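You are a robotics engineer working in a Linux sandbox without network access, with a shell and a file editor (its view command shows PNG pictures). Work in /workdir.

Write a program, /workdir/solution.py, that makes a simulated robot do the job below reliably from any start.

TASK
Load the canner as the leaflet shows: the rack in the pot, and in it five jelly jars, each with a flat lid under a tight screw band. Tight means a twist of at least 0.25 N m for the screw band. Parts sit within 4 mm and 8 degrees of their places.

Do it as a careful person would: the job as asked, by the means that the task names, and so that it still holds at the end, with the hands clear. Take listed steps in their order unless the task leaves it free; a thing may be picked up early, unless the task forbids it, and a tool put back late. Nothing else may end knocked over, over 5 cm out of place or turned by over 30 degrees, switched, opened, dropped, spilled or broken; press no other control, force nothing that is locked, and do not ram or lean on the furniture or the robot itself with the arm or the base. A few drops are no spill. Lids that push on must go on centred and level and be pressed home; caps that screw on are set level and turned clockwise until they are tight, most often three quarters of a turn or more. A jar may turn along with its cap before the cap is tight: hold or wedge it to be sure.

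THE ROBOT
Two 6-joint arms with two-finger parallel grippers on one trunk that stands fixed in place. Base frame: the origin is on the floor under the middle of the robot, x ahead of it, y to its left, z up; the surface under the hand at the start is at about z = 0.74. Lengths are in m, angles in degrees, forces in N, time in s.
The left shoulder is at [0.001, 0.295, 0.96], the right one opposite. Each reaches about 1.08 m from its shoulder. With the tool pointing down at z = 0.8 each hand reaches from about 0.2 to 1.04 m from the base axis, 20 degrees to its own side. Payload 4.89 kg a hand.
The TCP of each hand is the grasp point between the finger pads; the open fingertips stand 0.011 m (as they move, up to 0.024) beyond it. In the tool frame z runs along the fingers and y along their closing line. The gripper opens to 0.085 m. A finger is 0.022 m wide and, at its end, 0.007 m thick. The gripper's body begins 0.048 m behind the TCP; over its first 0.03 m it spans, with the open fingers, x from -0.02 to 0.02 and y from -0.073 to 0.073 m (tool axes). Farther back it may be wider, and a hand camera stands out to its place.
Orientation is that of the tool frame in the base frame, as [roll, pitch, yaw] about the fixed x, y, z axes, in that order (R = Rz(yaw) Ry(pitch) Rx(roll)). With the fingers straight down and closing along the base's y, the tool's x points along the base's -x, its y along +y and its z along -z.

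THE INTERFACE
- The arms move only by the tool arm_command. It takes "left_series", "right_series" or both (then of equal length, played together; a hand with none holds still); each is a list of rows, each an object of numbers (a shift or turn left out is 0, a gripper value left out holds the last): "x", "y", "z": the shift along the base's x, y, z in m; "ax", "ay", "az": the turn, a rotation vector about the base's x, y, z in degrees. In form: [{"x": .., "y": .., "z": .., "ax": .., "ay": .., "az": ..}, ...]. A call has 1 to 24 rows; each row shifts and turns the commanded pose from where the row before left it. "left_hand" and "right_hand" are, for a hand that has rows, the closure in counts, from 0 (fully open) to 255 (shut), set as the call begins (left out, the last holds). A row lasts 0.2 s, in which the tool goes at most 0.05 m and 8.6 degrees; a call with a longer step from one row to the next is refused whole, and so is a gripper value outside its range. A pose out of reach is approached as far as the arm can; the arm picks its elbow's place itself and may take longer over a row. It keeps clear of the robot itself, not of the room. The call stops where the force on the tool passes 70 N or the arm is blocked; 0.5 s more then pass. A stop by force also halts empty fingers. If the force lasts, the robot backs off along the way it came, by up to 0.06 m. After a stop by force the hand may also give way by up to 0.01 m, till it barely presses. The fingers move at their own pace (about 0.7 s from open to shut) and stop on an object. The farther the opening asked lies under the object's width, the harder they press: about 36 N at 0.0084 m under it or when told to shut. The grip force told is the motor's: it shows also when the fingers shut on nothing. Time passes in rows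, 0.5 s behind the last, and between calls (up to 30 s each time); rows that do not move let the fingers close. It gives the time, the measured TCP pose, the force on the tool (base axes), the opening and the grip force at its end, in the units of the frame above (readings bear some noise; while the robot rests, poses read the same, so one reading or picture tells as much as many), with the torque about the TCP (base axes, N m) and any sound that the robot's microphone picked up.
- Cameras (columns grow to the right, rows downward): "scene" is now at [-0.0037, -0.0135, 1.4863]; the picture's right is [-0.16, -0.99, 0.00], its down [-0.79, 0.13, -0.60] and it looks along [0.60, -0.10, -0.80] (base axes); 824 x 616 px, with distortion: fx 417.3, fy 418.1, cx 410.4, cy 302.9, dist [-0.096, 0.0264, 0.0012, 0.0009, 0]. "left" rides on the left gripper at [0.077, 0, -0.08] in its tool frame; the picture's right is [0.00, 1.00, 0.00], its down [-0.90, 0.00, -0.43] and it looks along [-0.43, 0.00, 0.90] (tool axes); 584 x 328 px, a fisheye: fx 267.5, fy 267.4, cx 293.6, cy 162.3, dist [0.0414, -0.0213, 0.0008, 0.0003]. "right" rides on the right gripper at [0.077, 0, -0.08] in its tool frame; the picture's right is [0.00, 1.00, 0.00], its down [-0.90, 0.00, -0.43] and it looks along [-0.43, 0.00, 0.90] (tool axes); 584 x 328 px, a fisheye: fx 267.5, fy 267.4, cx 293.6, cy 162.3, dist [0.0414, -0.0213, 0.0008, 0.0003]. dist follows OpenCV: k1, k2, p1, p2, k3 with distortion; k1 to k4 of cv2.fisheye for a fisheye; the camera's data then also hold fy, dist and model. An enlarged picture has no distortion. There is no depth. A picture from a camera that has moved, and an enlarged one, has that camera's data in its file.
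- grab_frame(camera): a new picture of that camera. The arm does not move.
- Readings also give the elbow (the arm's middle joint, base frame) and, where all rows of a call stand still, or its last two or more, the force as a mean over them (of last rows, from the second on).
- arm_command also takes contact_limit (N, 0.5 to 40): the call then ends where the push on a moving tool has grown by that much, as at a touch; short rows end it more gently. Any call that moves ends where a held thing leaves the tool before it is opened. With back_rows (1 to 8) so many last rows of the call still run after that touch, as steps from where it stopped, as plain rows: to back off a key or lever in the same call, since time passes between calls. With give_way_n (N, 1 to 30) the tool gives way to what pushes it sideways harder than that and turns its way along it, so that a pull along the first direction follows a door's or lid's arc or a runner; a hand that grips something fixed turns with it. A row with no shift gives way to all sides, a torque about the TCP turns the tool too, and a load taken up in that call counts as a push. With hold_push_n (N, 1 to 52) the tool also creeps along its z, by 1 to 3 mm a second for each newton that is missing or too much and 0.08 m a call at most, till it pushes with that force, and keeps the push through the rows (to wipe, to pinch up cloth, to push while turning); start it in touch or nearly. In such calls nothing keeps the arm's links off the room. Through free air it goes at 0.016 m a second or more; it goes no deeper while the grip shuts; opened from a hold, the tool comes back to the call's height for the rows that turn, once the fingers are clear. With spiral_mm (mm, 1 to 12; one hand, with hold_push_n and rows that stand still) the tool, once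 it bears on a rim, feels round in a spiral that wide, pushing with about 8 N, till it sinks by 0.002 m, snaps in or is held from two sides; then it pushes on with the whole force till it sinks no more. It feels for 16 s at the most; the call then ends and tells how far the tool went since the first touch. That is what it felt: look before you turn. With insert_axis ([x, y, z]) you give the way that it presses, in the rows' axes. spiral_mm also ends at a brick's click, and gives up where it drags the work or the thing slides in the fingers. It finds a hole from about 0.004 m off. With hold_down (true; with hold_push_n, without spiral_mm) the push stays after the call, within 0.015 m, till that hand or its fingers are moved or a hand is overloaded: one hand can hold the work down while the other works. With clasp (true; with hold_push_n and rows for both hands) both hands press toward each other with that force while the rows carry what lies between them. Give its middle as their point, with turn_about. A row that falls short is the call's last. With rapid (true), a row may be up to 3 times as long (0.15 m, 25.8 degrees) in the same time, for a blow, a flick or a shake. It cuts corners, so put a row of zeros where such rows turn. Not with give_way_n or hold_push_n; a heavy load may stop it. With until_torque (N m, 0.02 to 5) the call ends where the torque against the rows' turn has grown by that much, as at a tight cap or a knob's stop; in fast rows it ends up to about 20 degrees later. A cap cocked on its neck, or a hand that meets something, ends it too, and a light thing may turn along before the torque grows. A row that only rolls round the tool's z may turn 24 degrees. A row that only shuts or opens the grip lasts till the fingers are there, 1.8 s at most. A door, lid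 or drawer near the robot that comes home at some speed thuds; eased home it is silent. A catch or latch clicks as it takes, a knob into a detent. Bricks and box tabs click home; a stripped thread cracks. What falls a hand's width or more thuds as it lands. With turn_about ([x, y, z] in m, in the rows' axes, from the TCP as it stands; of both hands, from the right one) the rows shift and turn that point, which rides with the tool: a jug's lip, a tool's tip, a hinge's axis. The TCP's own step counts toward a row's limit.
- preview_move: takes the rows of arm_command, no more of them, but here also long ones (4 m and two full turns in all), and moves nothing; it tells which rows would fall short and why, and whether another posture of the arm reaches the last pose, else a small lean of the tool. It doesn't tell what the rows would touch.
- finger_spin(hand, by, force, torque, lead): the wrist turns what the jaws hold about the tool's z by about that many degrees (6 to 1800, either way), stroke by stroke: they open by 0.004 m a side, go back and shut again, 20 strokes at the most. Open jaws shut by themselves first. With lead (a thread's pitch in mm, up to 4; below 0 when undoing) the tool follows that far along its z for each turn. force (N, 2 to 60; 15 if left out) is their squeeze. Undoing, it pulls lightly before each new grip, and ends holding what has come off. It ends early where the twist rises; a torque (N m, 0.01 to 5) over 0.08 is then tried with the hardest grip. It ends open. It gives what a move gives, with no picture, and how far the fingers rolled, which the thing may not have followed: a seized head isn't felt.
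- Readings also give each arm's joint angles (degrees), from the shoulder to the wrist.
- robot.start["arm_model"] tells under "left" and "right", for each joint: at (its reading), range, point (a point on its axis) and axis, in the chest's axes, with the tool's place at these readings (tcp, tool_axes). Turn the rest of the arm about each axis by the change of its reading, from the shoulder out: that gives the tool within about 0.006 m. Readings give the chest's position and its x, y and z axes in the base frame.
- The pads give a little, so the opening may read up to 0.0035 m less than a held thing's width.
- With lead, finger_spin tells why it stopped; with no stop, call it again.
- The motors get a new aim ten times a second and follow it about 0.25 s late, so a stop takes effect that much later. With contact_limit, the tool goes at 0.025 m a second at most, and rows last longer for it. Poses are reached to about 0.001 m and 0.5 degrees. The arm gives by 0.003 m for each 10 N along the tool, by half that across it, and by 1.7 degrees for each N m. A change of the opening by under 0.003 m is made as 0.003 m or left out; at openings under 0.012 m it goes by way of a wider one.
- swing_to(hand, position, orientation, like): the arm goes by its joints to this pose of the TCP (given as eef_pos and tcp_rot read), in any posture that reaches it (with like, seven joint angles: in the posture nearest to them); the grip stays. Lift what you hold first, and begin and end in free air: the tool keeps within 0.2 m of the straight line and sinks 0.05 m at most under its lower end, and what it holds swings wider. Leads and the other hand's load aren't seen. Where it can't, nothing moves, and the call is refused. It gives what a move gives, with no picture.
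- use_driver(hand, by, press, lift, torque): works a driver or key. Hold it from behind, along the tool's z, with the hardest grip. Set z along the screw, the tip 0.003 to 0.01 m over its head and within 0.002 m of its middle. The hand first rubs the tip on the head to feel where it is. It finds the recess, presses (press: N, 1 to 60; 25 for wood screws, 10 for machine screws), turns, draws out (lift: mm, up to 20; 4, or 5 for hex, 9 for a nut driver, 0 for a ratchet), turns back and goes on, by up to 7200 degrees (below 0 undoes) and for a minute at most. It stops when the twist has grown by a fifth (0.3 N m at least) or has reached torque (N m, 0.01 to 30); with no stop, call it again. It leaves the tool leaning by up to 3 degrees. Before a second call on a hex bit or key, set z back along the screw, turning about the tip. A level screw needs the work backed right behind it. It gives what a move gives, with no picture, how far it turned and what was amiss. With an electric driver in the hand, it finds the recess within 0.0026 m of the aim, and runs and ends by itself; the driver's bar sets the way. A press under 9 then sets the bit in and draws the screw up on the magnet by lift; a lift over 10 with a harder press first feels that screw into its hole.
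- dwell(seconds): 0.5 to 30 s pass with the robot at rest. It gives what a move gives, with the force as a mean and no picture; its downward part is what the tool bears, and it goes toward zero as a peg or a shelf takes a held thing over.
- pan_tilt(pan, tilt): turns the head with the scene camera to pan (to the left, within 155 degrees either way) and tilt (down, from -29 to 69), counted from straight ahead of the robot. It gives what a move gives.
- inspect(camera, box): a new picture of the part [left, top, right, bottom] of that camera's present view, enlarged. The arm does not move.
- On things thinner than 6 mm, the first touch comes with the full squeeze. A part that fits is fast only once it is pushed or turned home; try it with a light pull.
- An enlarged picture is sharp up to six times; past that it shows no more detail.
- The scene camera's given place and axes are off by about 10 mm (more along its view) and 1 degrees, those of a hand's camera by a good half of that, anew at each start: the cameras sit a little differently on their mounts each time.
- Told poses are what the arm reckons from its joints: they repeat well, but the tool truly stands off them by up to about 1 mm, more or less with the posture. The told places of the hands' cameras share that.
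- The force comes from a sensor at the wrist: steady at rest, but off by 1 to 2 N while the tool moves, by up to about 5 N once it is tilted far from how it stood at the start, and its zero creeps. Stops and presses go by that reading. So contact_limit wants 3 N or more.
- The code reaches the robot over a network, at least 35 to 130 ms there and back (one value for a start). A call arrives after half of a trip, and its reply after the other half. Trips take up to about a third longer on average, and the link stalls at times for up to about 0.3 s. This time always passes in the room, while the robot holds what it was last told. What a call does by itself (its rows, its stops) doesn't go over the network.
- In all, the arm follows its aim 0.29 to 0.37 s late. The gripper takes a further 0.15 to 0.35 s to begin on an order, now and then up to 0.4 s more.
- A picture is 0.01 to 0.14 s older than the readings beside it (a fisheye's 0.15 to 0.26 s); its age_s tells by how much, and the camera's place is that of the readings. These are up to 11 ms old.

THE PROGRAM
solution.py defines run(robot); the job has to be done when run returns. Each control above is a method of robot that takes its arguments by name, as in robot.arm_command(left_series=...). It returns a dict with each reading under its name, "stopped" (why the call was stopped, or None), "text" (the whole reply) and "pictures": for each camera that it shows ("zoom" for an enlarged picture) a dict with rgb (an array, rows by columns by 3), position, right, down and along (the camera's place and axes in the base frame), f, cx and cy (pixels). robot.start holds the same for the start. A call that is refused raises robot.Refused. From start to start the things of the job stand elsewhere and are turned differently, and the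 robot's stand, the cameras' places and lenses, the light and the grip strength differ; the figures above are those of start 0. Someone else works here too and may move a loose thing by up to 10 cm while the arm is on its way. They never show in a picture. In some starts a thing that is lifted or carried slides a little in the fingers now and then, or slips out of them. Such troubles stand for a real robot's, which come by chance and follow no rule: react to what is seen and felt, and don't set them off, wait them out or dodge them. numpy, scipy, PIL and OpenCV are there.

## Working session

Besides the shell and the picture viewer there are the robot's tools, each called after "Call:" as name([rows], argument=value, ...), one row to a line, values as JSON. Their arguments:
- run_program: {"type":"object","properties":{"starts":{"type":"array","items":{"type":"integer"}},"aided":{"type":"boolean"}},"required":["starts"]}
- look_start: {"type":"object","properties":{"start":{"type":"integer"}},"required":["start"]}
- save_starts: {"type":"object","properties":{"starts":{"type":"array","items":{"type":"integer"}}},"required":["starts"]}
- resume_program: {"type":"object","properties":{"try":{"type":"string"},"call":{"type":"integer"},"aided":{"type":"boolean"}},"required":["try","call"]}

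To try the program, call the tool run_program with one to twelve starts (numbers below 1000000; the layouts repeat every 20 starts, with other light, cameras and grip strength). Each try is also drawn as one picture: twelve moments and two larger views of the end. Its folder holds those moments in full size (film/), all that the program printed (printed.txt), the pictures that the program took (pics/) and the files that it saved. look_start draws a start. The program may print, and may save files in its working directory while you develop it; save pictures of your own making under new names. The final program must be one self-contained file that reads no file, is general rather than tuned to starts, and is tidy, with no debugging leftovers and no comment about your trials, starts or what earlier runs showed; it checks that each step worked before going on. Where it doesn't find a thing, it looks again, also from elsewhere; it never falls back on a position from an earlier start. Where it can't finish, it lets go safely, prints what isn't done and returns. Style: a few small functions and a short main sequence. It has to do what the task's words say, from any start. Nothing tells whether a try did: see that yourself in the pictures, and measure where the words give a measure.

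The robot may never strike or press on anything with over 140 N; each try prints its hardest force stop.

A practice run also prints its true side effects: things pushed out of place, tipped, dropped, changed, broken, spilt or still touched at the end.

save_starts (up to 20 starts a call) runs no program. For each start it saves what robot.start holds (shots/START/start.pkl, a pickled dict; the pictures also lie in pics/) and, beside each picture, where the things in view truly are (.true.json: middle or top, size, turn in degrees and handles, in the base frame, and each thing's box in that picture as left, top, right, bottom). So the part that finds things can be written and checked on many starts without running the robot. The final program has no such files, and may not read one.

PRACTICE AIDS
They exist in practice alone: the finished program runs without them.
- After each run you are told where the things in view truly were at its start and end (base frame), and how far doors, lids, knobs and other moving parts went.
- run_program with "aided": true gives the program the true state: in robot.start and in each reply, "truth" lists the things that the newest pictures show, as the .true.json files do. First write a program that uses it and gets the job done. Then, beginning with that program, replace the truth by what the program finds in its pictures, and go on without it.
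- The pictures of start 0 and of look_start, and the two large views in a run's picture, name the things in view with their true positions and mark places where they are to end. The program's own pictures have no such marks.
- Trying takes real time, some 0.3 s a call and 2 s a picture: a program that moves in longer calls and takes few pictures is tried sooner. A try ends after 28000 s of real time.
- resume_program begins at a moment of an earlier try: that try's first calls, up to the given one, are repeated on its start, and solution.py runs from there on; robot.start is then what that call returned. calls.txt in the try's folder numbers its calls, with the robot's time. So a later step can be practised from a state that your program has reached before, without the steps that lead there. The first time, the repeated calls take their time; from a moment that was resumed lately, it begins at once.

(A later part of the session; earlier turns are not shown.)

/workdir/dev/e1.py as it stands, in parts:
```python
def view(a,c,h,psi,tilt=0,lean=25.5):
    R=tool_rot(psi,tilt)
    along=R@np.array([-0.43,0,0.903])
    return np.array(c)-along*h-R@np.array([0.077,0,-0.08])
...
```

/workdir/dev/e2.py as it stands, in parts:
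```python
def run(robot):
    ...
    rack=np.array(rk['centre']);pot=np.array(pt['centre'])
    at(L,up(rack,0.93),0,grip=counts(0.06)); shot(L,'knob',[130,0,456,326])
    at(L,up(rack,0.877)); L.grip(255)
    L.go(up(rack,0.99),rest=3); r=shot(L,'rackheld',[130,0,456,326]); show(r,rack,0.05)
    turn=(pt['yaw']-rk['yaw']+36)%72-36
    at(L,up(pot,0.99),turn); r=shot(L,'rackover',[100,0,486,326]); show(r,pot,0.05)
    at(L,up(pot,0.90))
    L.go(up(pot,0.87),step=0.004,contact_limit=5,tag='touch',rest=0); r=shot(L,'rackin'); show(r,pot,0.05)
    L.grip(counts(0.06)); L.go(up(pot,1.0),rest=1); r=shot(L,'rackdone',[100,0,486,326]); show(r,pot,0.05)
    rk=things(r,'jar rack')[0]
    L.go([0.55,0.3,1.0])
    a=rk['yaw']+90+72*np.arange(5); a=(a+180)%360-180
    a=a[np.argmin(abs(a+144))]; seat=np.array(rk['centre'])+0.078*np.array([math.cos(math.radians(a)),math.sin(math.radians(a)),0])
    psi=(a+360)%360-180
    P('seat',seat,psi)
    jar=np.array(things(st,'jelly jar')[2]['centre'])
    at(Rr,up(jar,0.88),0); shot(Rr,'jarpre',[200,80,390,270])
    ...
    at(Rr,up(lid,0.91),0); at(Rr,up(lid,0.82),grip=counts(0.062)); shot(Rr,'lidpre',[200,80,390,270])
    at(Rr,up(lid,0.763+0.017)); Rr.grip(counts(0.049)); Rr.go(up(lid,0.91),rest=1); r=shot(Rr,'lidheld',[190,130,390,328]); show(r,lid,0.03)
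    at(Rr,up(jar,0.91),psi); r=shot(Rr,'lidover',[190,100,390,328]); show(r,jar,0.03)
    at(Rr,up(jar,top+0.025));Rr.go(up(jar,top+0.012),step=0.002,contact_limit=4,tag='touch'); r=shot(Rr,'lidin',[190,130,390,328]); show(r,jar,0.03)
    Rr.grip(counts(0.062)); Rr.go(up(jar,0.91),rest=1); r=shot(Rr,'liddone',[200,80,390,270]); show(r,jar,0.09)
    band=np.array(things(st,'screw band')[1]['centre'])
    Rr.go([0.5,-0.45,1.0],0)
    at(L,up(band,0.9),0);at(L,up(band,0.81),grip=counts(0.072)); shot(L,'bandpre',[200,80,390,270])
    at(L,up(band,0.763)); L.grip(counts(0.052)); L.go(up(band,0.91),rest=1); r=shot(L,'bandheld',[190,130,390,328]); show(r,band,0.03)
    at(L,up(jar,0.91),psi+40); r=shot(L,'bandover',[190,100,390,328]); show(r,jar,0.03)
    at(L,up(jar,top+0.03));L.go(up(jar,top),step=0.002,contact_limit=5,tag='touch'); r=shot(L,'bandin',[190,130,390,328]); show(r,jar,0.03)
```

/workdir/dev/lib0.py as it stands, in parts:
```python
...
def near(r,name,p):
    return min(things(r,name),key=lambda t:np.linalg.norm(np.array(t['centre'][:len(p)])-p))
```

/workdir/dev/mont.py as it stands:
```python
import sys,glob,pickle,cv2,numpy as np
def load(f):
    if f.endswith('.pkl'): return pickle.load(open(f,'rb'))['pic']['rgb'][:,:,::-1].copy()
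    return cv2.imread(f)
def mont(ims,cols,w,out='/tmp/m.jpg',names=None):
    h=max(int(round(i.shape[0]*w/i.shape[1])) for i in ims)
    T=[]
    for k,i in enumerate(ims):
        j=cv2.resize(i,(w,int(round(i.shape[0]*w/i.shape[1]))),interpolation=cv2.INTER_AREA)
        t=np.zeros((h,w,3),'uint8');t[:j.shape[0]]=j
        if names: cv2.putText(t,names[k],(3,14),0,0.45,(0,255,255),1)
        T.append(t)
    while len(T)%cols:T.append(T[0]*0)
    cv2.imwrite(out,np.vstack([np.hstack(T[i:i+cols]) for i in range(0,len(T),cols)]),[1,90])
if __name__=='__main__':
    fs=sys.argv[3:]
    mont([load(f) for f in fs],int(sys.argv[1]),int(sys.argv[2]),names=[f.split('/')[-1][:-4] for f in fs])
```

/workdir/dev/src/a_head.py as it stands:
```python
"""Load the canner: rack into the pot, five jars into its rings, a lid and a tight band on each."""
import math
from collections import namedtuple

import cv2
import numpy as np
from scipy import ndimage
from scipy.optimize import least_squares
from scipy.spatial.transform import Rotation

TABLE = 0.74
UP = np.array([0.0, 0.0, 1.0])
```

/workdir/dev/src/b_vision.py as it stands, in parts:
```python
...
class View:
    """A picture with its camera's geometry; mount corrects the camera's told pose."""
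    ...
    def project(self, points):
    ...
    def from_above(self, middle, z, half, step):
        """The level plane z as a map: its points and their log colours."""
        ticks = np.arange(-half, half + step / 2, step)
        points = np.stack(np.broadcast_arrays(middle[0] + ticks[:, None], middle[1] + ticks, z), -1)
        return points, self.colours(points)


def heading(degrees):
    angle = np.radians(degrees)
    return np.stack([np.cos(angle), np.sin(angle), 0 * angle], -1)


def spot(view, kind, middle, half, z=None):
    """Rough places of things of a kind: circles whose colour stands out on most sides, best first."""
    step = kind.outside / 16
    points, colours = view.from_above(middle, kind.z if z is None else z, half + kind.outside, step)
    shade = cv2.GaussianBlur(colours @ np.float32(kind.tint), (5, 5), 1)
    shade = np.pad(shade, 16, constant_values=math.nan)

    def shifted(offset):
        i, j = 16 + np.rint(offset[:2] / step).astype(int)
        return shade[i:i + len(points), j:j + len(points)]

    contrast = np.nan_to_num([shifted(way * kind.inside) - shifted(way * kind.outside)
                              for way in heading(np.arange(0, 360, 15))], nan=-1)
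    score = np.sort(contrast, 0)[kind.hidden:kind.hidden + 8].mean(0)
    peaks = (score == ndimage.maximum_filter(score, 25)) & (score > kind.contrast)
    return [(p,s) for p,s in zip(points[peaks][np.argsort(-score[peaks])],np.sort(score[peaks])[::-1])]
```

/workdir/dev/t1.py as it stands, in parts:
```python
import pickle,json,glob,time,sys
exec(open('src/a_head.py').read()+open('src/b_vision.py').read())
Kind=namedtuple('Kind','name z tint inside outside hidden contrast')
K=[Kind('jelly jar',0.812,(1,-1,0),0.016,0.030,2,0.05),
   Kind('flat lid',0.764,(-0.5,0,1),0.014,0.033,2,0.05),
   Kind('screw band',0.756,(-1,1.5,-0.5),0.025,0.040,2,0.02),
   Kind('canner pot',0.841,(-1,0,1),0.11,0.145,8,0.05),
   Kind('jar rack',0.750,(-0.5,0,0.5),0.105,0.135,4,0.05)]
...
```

```bash
cd /workdir/dev; python3 - <<'E'
s=open('src/b_vision.py').read()
s=s[:s.index('def spot(')]
s+='''def spot(view, kind, middle, half):
    """Rough places of things of a kind, best first: circles whose colour stands out on most sides."""
    step = kind.outside / 16
    points, colours = view.from_above(middle, kind.z, half + kind.outside, step)
    shades = cv2.GaussianBlur(colours, (5, 5), 1) @ np.float32(kind.tints).T
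    shades = np.pad(shades, ((16, 16), (16, 16), (0, 0)), constant_values=math.nan)

    def shifted(offset):
        i, j = 16 + np.rint(offset[:2] / step).astype(int)
        return shades[i:i + len(points), j:j + len(points)]

    contrast = np.nan_to_num([(shifted(way * kind.inside) - shifted(way * kind.outside)).min(-1)
                              for way in heading(np.arange(0, 360, 15))], nan=-1)
    score = np.sort(contrast, 0)[kind.hidden:kind.hidden + 8].mean(0)
    peaks = (score == ndimage.maximum_filter(score, 25)) & (score > LIMIT)
    peaks &= np.linalg.norm(points[..., :2] - middle[:2], axis=-1) < half
    SC[:]=np.sort(score[peaks])[::-1]
    return list(points[peaks][np.argsort(-score[peaks])])
SC=[];LIMIT=1


def edge_support(view, kind, centres, gap):
    """How well the kind's circular edges show round each of the centres, from 0 to 1."""
    facing = math.degrees(math.atan2(*(centres[0] - view.origin)[1::-1]))
    ways = heading(facing + np.linspace(-kind.arc, kind.arc, 60, endpoint=False))
    support = 0
    for radius, tint in kind.edges:
        inner, outer = (view.colours(centres[:, None] + (radius + d) * ways) for d in (-gap, gap))
        step = np.linalg.norm(inner - outer, axis=-1) if tint is None else (inner - outer) @ tint
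        support += np.tanh(np.nan_to_num(step).clip(0) / 0.4).mean(1)
    return support / len(kind.edges)


def fit_circle(view, kind, guess, window=0.006, free_height=False):
    """The exact centre of a round thing near guess, and the support for it."""
    sight = (guess - view.origin) / (guess - view.origin)[2]
    ticks = np.arange(-6, 7)
    depths = ticks[2:-2] if free_height else [0]
    steps = np.array([(i, j, 0) + 1.5 * k * sight for i in ticks for j in ticks for k in depths])
    centre, spacing = np.array(guess), window / 6
    while spacing > 0.00008:
        centres = centre + steps * spacing
        support = edge_support(view, kind, centres, max(spacing, 0.0005))
        centre, spacing = centres[support.argmax()], spacing / 3
    return centre, support.max()


def rack_dots(view, middle):
    """The dark dots on the rack's plate, whose middle is about there."""
    points, colours = view.from_above(middle, middle[2], 0.125, 0.0005)
    grey = colours[..., :2].mean(-1)
    dark = np.nan_to_num(cv2.GaussianBlur(grey, (0, 0), 7) - cv2.GaussianBlur(grey, (0, 0), 2.5))
    inside = np.linalg.norm(points - middle, axis=-1) < 0.11
    i, j = np.nonzero((dark == ndimage.maximum_filter(dark, 13)) & (dark > 0.15) & inside)
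    shifts = [(after - before) / (4 * dark[i, j] - 2 * after - 2 * before + 1e-9) for before, after in
              ((dark[i - 1, j], dark[i + 1, j]), (dark[i, j - 1], dark[i, j + 1]))]
    return points[i, j] + 0.0005 * np.column_stack([*shifts, 0 * i])


Rack = namedtuple('Rack', 'centre yaw dots pixels')


def seats(centre, yaw):
    return centre + SEAT_CIRCLE * heading(yaw + 72 * np.arange(5))


def fit_rack(view, middle, yaw=None):
    """The rack from its grid of dots: the centre, a ring's bearing, and the dots (own axes, pixels)."""
    found = rack_dots(view, middle)
    trials = [(angle, pitch) for angle in np.arange(0, 90, 0.25) for pitch in DOT_PITCH * np.arange(0.95, 1.055, 0.01)]
    grids = np.array([heading(np.array([angle, angle + 90])).T / pitch for angle, pitch in trials])
    waves = np.exp(2j * math.pi * (found - middle) @ grids).sum(1)
    best = np.abs(waves).sum(1).argmax()
    cells = (found - middle) @ grids[best] - np.angle(waves[best]) / (2 * math.pi)
    on_grid = np.abs(cells - cells.round()).max(1) < 0.2
    if on_grid.sum() < 25 + 0.2 * len(found):
        return None
    found, cells = found[on_grid], cells[on_grid].round() @ [1, 1j]
    turn, origin = np.polyfit(cells, found @ [1, 1j, 0], 1)
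    centre = np.array([origin.real, origin.imag, middle[2]])

    def likeness(bearing):
        if yaw is not None:
            return math.cos(math.radians(bearing - yaw))
        return edge_support(view, RING, seats(centre, bearing) + RING_HEIGHT * UP, 0.001).sum()

    bearing = max(np.angle(turn, deg=True) + 90 * np.arange(4), key=likeness)
    own = cells * DOT_PITCH * turn / abs(turn) * np.exp(-1j * math.radians(bearing))
    return Rack(centre, bearing, np.column_stack([own.real, own.imag, 0 * own.real]), view.project(found))


def fit_mount(sightings):
    """The camera's mount that best explains the rack's dots in several (picture, rack) pairs, and the misfit."""
    first = sightings[0][1]

    def misfits(x):
        turn, centre = Rotation.from_rotvec(x[8] * UP), np.append(x[6:8], first.centre[2])
        return np.concatenate([(View(picture, x[:6]).project(centre + turn.apply(rack.dots)) - rack.pixels).ravel()
                               for picture, rack in sightings] + [100 * x[:6]])

    fit = least_squares(misfits, [*np.zeros(6), *first.centre[:2], math.radians(first.yaw)],
                        loss='soft_l1', f_scale=0.5, x_scale=0.01)
    FIT[:]=fit.x
    return fit.x[:6], np.percentile(np.abs(fit.fun), 80)
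FIT=[]
'''
open('src/b_vision.py','w').write(s)
s=open('src/a_head.py').read()
s+='''
DOT_PITCH, SEAT_CIRCLE, RING_HEIGHT = 0.013, 0.078, 0.027

# A round thing as the cameras see it. z: height of its circle where it waits. It stands out by each of
# the tints (weights on log colours) between the radii inside and outside, but for `hidden` of 24 sides.
# edges: (radius, tint of the step or None for any), seen over +-arc degrees from the far side.
Kind = namedtuple('Kind', 'name z tints inside outside hidden edges arc')
RED = np.array([1.0, -1.0, 0.0])
POT = Kind('pot', 0.841, [(-1.6, 0, 1.6)], 0.11, 0.145, 8, [(0.1225, None), (0.127, None)], 180)
RACK = Kind('rack', 0.750, [(-4, 0, 4)], 0.105, 0.135, 4, [(0.118, np.array([-1.0, 0.0, 1.0]))], 180)
RING = Kind('ring', 0, [], 0, 0, 0, [(0.0305, None), (0.0335, None)], 180)
JAR = Kind('jar', 0.812, [2.8 * RED], 0.016, 0.030, 2, [(0.0235, RED)], 115)
LID = Kind('lid', 0.764, [(-4, 0, 4), (0, 0, 3)], 0.014, 0.033, 2, [(0.0190, -RED), (0.0200, RED)], 180)
BAND = Kind('band', 0.756, [(-12, 18, -6)], 0.025, 0.040, 2, [(0.022, None), (0.0285, None)], 180)
'''
open('src/a_head.py','w').write(s)
E
cat > t2.py <<'E'
import pickle,json,glob,time,sys
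exec(open('src/a_head.py').read()+open('src/b_vision.py').read())
np.set_printoptions(precision=4,suppress=True,linewidth=150)
def ld(run,pat): return [pickle.load(open(f,'rb')) for f in sorted(glob.glob(f'/workdir/runs/{run}/shot_*{pat}.pkl'))]
if __name__=='__main__':
  for run,c,yaw in [('004_start0',(0.636,0.226),-86),('004_start3',(0.679,0.312),3),('004_start14',(0.733,0.272),-37)]:
   for tag in ('rack','rackz'):
    S=[]
    for s in ld(run,tag):
        t0=time.time()
        v=View(s['pic']);r=spot(v,RACK,np.array(c),0.15);sc=SC[:]
        m,sup=fit_circle(v,RACK,r[0],0.015)
        rk=fit_rack(v,m)
        print(run,tag,s['p'],np.round(sc,2),r[0][:2]-c,m[:2]-c,'%.2f'%sup,rk.centre[:2]-c,'%.1f'%((rk.yaw-yaw-90+180)%360-180),len(rk.dots),'%.1fs'%(time.time()-t0))
        S.append((s['pic'],rk))
    mt,e=fit_mount(S);print('   mount',mt[:3],np.degrees(mt[3:]),e,np.array(FIT[6:8])-c)
    pickle.dump(mt,open(f'/tmp/mount_{run}.pkl','wb'))
E
python3 t2.py
```

```text
004_start0 rack [0.5839 0.2268 0.9604] [2.44] [ 0.0019 -0.0066] [-0.0017 -0.0063] 0.27 [-0.0002 -0.007 ] -0.3 193 0.2s
004_start0 rack [0.645  0.2767 0.9605] [2.49] [-0.0066  0.0019] [-0.0064  0.0031] 0.30 [-0.0065  0.0017] -0.1 193 0.1s
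004_start0 rack [0.635  0.1749 0.9611] [2.37] [0.0103 0.0019] [ 0.0072 -0.0029] 0.28 [ 0.0071 -0.0021] -0.3 203 0.1s
004_start0 rack [0.5414 0.2265 1.0508] [2.43] [-0.0066 -0.0066] [-0.0034 -0.0076] 0.25 [-0.0027 -0.0082] -0.1 187 0.1s
   mount [ 0.0038 -0.0043  0.0027] [-0.9302  0.5333 -0.4009] 0.41475802972948944 [ 0.0003 -0.0005]
004_start0 rackz [0.5839 0.2268 0.9604] [2.44] [ 0.0019 -0.0066] [-0.0016 -0.0068] 0.41 [-0.0004 -0.0073] -0.2 203 0.1s
004_start0 rackz [0.645  0.2767 0.9605] [2.47] [-0.0066  0.0019] [-0.0059  0.0026] 0.41 [-0.0062  0.0013] -0.1 202 0.1s
004_start0 rackz [0.635  0.1749 0.9611] [2.37] [0.0103 0.0019] [ 0.0067 -0.0026] 0.39 [ 0.0067 -0.0015] -0.3 206 0.1s
004_start0 rackz [0.5414 0.2265 1.0508] [2.4] [ 0.0019 -0.0066] [-0.0025 -0.0073] 0.36 [-0.0016 -0.0077] -0.2 203 0.1s
   mount [ 0.0048 -0.0022  0.0022] [-0.5049  0.3068 -0.0388] 0.2714517890731713 [ 0.0002 -0.0007]
004_start3 rack [0.6265 0.3118 0.9606] [2.54] [ 0.0019 -0.0066] [-0.0006 -0.0034] 0.24 [ 0.0022 -0.0042] 0.2 195 0.1s
004_start3 rack [0.6879 0.3638 0.9608] [2.37] [0.0019 0.0019] [-0.002   0.0034] 0.26 [-0.0023  0.0011] 0.2 196 0.1s
004_start3 rack [0.6779 0.2588 0.9614] [2.4] [0.0019 0.0019] [ 0.005  -0.0046] 0.25 [ 0.0055 -0.0025] 0.3 199 0.1s
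004_start3 rack [0.584  0.3118 1.0509] [2.47] [-0.0066 -0.0066] [-0.0041 -0.0032] 0.27 [-0.0025 -0.0037] -0.2 196 0.1s
   mount [ 0.0063 -0.0068  0.0061] [-1.3967 -0.4612  0.4802] 0.8006451941444201 [ 0.0017 -0.0007]
004_start3 rackz [0.6265 0.3118 0.9606] [2.5] [0.0019 0.0019] [-0.0004 -0.0031] 0.29 [ 0.0023 -0.0035] 0.2 199 0.1s
004_start3 rackz [0.6879 0.3638 0.9608] [2.42] [0.0019 0.0019] [-0.0016  0.0031] 0.31 [-0.0018  0.0008] 0.3 202 0.1s
004_start3 rackz [0.6779 0.2588 0.9614] [2.39] [0.0019 0.0019] [ 0.0046 -0.0045] 0.30 [ 0.0052 -0.0024] 0.2 202 0.1s
004_start3 rackz [0.584  0.3118 1.0509] [2.42] [-0.0066  0.0019] [-0.0028 -0.0025] 0.34 [-0.0011 -0.0029] -0.2 205 0.1s
   mount [ 0.0066 -0.0045  0.0059] [-0.9497 -0.6322  0.7582] 1.0883277511964597 [ 0.0018 -0.0007]
004_start14 rack [0.681  0.2725 0.9613] [2.21] [ 0.0019 -0.0066] [ 0.0023 -0.0035] 0.27 [ 0.0024 -0.0038] 0.2 185 0.1s
004_start14 rack [0.7422 0.3223 0.961 ] [1.99] [-0.0066  0.0019] [-0.0068 -0.0003] 0.26 [-0.0066 -0.0005] 0.2 193 0.1s
004_start14 rack [0.7317 0.2198 0.9611] [2.26] [0.0019 0.0019] [0.0051 0.0036] 0.29 [0.0051 0.0032] 0.3 192 0.1s
004_start14 rack [0.6384 0.2729 1.051 ] [2.23] [ 0.0019 -0.0066] [ 0.001  -0.0045] 0.22 [ 0.0014 -0.0048] 0.2 153 0.1s
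   mount [ 0.0037 -0.0039 -0.0015] [-0.2919  0.3028  0.0507] 0.3801155223524404 [-0.0005  0.0011]
004_start14 rackz [0.681  0.2725 0.9613] [2.14] [ 0.0019 -0.0066] [ 0.0023 -0.0036] 0.41 [ 0.0024 -0.0039] 0.2 200 0.1s
004_start14 rackz [0.7422 0.3223 0.961 ] [1.93] [-0.0066  0.0019] [-0.0063 -0.0007] 0.40 [-0.0061 -0.001 ] 0.3 196 0.1s
004_start14 rackz [0.7317 0.2198 0.9611] [2.14] [0.0019 0.0019] [0.0047 0.0038] 0.44 [0.0047 0.0037] 0.2 202 0.1s
004_start14 rackz [0.6384 0.2729 1.051 ] [2.17] [ 0.0019 -0.0066] [ 0.0018 -0.0041] 0.35 [ 0.0024 -0.0043] 0.3 191 0.1s
   mount [ 0.004  -0.0022 -0.0016] [0.0535 0.1759 0.3054] 0.2559818181039191 [-0.0005  0.001 ]
```

```bash
cd /workdir/dev; cat > t3.py <<'E'
from t2 import *
for run,c,yaw in [('004_start0',(0.636,0.226),-86),('004_start3',(0.679,0.312),3),('004_start14',(0.733,0.272),-37)]:
   for tag in ('rack','rackz'):
    for s in ld(run,tag):
        v=View(s['pic']);r=spot(v,RACK,np.array(c),0.15)
        m,sup=fit_circle(v,RACK,r[0],0.015);rk=fit_rack(v,m)
        P=np.r_[c,0.75]+Rotation.from_rotvec(UP*np.radians(yaw+90)).apply(rk.dots)
        f=least_squares(lambda x:(View(s['pic'],x).project(P)-rk.pixels).ravel(),np.zeros(6),loss='soft_l1',f_scale=0.5,x_scale=0.01)
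        A=s['R'].T@v.axes
        print(run,tag,s['p'],'t',np.round(A@f.x[:3]*1000,1),'r',np.round(np.degrees(A@f.x[3:]),2),'%.2f'%np.percentile(abs(f.fun),80),s['pic'].get('age_s'),np.round(s['R'].T@(v.origin-s['p']),4),'%.0f'%s['pic']['f'])
E
python3 t3.py
```

```text
004_start0 rack [0.5839 0.2268 0.9604] t [0.6 5.4 3.3] r [-0.16 -0.35 -0.3 ] 0.13 0.254 [ 0.0766 -0.0007 -0.0794] 268
004_start0 rack [0.645  0.2767 0.9605] t [0.5 4.6 2.8] r [-0.3  -0.37 -0.2 ] 0.14 0.235 [ 0.0771  0.0007 -0.0793] 268
004_start0 rack [0.635  0.1749 0.9611] t [0.2 4.8 2.8] r [-0.26 -0.58 -0.37] 0.14 0.231 [ 0.0779 -0.0003 -0.0792] 268
004_start0 rack [0.5414 0.2265 1.0508] t [0.5 5.1 2. ] r [-0.35 -0.5  -0.23] 0.15 0.239 [ 0.0766 -0.0006 -0.0794] 268
004_start0 rackz [0.5839 0.2268 0.9604] t [0.7 5.4 2.4] r [-0.22 -0.35 -0.3 ] 0.18 0.228 [ 0.0767 -0.0011 -0.0795] 365
004_start0 rackz [0.645  0.2767 0.9605] t [0.6 4.2 2.7] r [-0.3  -0.32 -0.2 ] 0.18 0.229 [ 0.077   0.0005 -0.0794] 365
004_start0 rackz [0.635  0.1749 0.9611] t [0.3 4.4 2.9] r [-0.25 -0.49 -0.4 ] 0.18 0.251 [ 0.0779 -0.0003 -0.0792] 365
004_start0 rackz [0.5414 0.2265 1.0508] t [0.9 4.7 2.5] r [-0.33 -0.44 -0.26] 0.12 0.246 [ 0.0764 -0.0008 -0.0793] 365
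004_start3 rack [0.6265 0.3118 0.9606] t [-3.1  5.2  3.7] r [0.14 0.59 0.2 ] 0.12 0.238 [ 0.0761  0.0001 -0.079 ] 268
004_start3 rack [0.6879 0.3638 0.9608] t [-3.3  3.8  4.1] r [0.18 0.13 0.22] 0.11 0.23 [ 0.0771  0.0005 -0.079 ] 268
004_start3 rack [0.6779 0.2588 0.9614] t [-5.2  5.3  3.5] r [-0.14  0.19  0.25] 0.11 0.227 [ 0.0773 -0.0006 -0.0792] 268
004_start3 rack [0.584  0.3118 1.0509] t [-3.2  5.9  4.5] r [ 0.38 -0.16 -0.11] 0.13 0.239 [ 0.0763 -0.0007 -0.0793] 268
004_start3 rackz [0.6265 0.3118 0.9606] t [-2.7  4.8  3.6] r [0.17 0.54 0.23] 0.16 0.242 [ 0.0761  0.0002 -0.0789] 365
004_start3 rackz [0.6879 0.3638 0.9608] t [-3.2  3.6  4. ] r [0.2  0.17 0.33] 0.17 0.244 [ 0.0771  0.0004 -0.079 ] 365
004_start3 rackz [0.6779 0.2588 0.9614] t [-5.3  5.1  3.5] r [-0.06  0.23  0.17] 0.16 0.231 [ 0.0774 -0.0006 -0.0791] 365
004_start3 rackz [0.584  0.3118 1.0509] t [-2.5  5.6  4.7] r [ 0.44 -0.09 -0.09] 0.11 0.233 [ 0.0759 -0.0007 -0.0794] 365
004_start14 rack [0.681  0.2725 0.9613] t [ 1.1  2.8 -1.9] r [-0.27  0.33  0.17] 0.14 0.188 [ 0.0772  0.0006 -0.0785] 268
004_start14 rack [0.7422 0.3223 0.961 ] t [ 1.8  4.6 -0.6] r [-0.41  0.02  0.15] 0.10 0.166 [ 0.0776 -0.0005 -0.0791] 268
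004_start14 rack [0.7317 0.2198 0.9611] t [ 2.4  3.6 -1. ] r [-0.37  0.19  0.2 ] 0.11 0.174 [ 0.0763  0.0002 -0.079 ] 268
004_start14 rack [0.6384 0.2729 1.051 ] t [ 1.2  2.7 -0.9] r [-0.38  0.08  0.14] 0.12 0.186 [ 0.0774  0.0004 -0.0791] 268
004_start14 rackz [0.681  0.2725 0.9613] t [ 1.2  3.1 -1.3] r [-0.23  0.28  0.17] 0.16 0.171 [ 0.0774  0.0004 -0.0785] 365
004_start14 rackz [0.7422 0.3223 0.961 ] t [ 1.6  4.4 -0.9] r [-0.37  0.14  0.21] 0.12 0.159 [ 0.0776 -0.0005 -0.079 ] 365
004_start14 rackz [0.7317 0.2198 0.9611] t [ 2.4  3.  -1. ] r [-0.38  0.27  0.15] 0.16 0.167 [ 0.0763  0.0002 -0.079 ] 365
004_start14 rackz [0.6384 0.2729 1.051 ] t [ 1.   3.1 -0.8] r [-0.28  0.21  0.21] 0.11 0.179 [ 0.0774  0.0003 -0.0791] 365
```

```bash
cd /workdir/dev; python3 - <<'E'
s=open('src/b_vision.py').read()
s=s[:s.index('def fit_mount(')]
s+='''def fit_mount(sightings):
    """The camera's mount that explains the rack's dots in several (picture, rack) pairs, and the misfit.

    Each picture may be off by a little more, as the arm stands a little off its told pose."""
    first = sightings[0][1]

    def misfits(x):
        centre, turn, slack = np.append(x[6:8], first.centre[2]), Rotation.from_rotvec(x[8] * UP), x[9:].reshape(-1, 6)
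        errors = [View(picture, x[:6] + off).project(centre + turn.apply(rack.dots)) - rack.pixels
                  for (picture, rack), off in zip(sightings, slack)]
        return np.concatenate([*errors, slack * np.repeat([200, 50], 3)], axis=None)

    guess = [*np.zeros(6), *first.centre[:2], math.radians(first.yaw), *np.zeros(6 * len(sightings))]
    x = least_squares(misfits, guess, loss='soft_l1', f_scale=0.5, x_scale=0.01, max_nfev=30).x
    FIT[:]=x
    return x[:6], np.abs(x[9:].reshape(-1, 6)[:, :3]).max()
FIT=[]
'''
open('src/b_vision.py','w').write(s)
E
python3 t2.py | grep mount; cat > t4.py <<'E'
from t2 import *
import matplotlib; matplotlib.use('Agg'); import matplotlib.pyplot as plt
E
python3 -c "import matplotlib; print(matplotlib.__version__)"; cat > t4.py <<'E'
from t2 import *
from mont import mont
ims=[]
def polar(s,kind,name,near,z,rr,mount=np.zeros(6)):
    v=View(s['pic'],mount)
    k=kind._replace(z=z)
    r=spot(v,k,np.array(near),0.03) or [np.r_[near[:2],z]]
    c,sup=fit_circle(v,k,r[0],0.008)
    facing=math.degrees(math.atan2(*(c-v.origin)[1::-1]))
    ways=heading(facing+np.linspace(-180,180,600));rad=np.linspace(*rr,400)
    col=np.nan_to_num(np.exp(v.colours(c+rad[:,None,None]*ways))-10).clip(0,255).astype('uint8')[...,::-1].copy()
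    for x in np.arange(np.ceil(rr[0]*500),rr[1]*500)/500:
        y=int((x-rr[0])/(rr[1]-rr[0])*399);cv2.line(col,(0,y),(30,y),(0,255,0),1);cv2.line(col,(290,y),(310,y),(0,255,0),1);cv2.putText(col,'%.0f'%(x*1000),(32,y+4),0,0.4,(0,255,0))
    cv2.putText(col,name+' %.2f'%sup,(100,14),0,0.5,(255,255,0));ims.append(col)
    print(name,np.round(SC[:2],2),c-np.r_[near[:2],z],sup)
def tr(s,name): return np.array(min([t for t in s['truth'] if t['name']==name],key=lambda t:np.linalg.norm(t['centre'][:2]-s['p'][:2]))['centre'])
mL=pickle.load(open('/tmp/mount_004_start0.pkl','rb'))
g=lambda t:ld('005_start0',t)[0]
s=g('jarpre');polar(s,JAR,'jarpre',tr(s,'jelly jar'),0.812,(0.016,0.034))
s=g('jardone');polar(s,JAR,'jardone',tr(s,'jelly jar'),0.826,(0.016,0.034))
s=g('jarheld');polar(s,JAR,'jarheld',tr(s,'jelly jar'),tr(s,'jelly jar')[2]+0.033,(0.016,0.034))
s=g('lidpre');polar(s,LID,'lidpre',tr(s,'flat lid'),0.764,(0.016,0.034))
s=g('lidheld');polar(s,LID,'lidheld',tr(s,'flat lid'),tr(s,'flat lid')[2]+0.001,(0.016,0.034))
s=g('bandpre');polar(s,BAND,'bandpre',tr(s,'screw band'),0.756,(0.016,0.034),mL)
s=g('bandheld');polar(s,BAND,'bandheld',tr(s,'screw band'),tr(s,'screw band')[2]+0.008,(0.016,0.034),mL)
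s=g('bandin');polar(s,BAND,'bandin',tr(s,'screw band'),tr(s,'screw band')[2]+0.008,(0.016,0.034),mL)
s=g('rackdone');polar(s,POT,'pot',tr(s,'canner pot'),0.841,(0.112,0.16),mL)
mont(ims,3,600)
E
python3 t4.py
```

```text
   mount [ 0.0046 -0.0016  0.0023] [-0.4526  0.4135 -0.2455] 0.000601673468268484 [ 0.0001 -0.0003]
   mount [ 0.0052 -0.0016  0.0021] [-0.4013  0.2559  0.1005] 0.00042900438957902066 [ 0.0002 -0.0004]
   mount [0.0031 0.002  0.0053] [ 0.183   0.0838 -0.4923] 0.0004195823684056845 [ 0.0008 -0.0009]
   mount [0.0028 0.0018 0.0052] [ 0.2119  0.0323 -0.4972] 0.0006415714316457977 [ 0.001  -0.0009]
   mount [ 0.0055 -0.0012 -0.0018] [ 0.1524 -0.048   0.932 ] 0.000658698101277612 [-0.0006  0.0006]
   mount [ 0.0038 -0.0012 -0.0017] [0.2281 0.1779 0.3674] 0.0002573796362775422 [-0.0007  0.0005]
jarpre [2.34] [ 0.002  -0.0023  0.    ] 0.7977034647220008
jardone [2.96] [ 0.0026 -0.0015  0.    ] 0.7548712520075593
jarheld [1.25] [-0.0015 -0.0043  0.    ] 0.46359249352135296
lidpre [1.43] [ 0.0057 -0.0033  0.    ] 0.3261548009960341
lidheld [] [ 0.0053 -0.0039  0.    ] 0.30488205641641414
bandpre [1.85] [-0.0006 -0.0004  0.    ] 0.58818614
bandheld [1.49] [-0.0004 -0.      0.    ] 0.6191838
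bandin [1.65] [-0.0007 -0.0007  0.    ] 0.67457
pot [1.5] [-0.0001 -0.0007  0.    ] 0.47171235Traceback (most recent call last):
  File "<string>", line 1, in <module>
    import matplotlib; print(matplotlib.__version__)
    ^^^^^^^^^^^^^^^^^
ModuleNotFoundError: No module named 'matplotlib'
```

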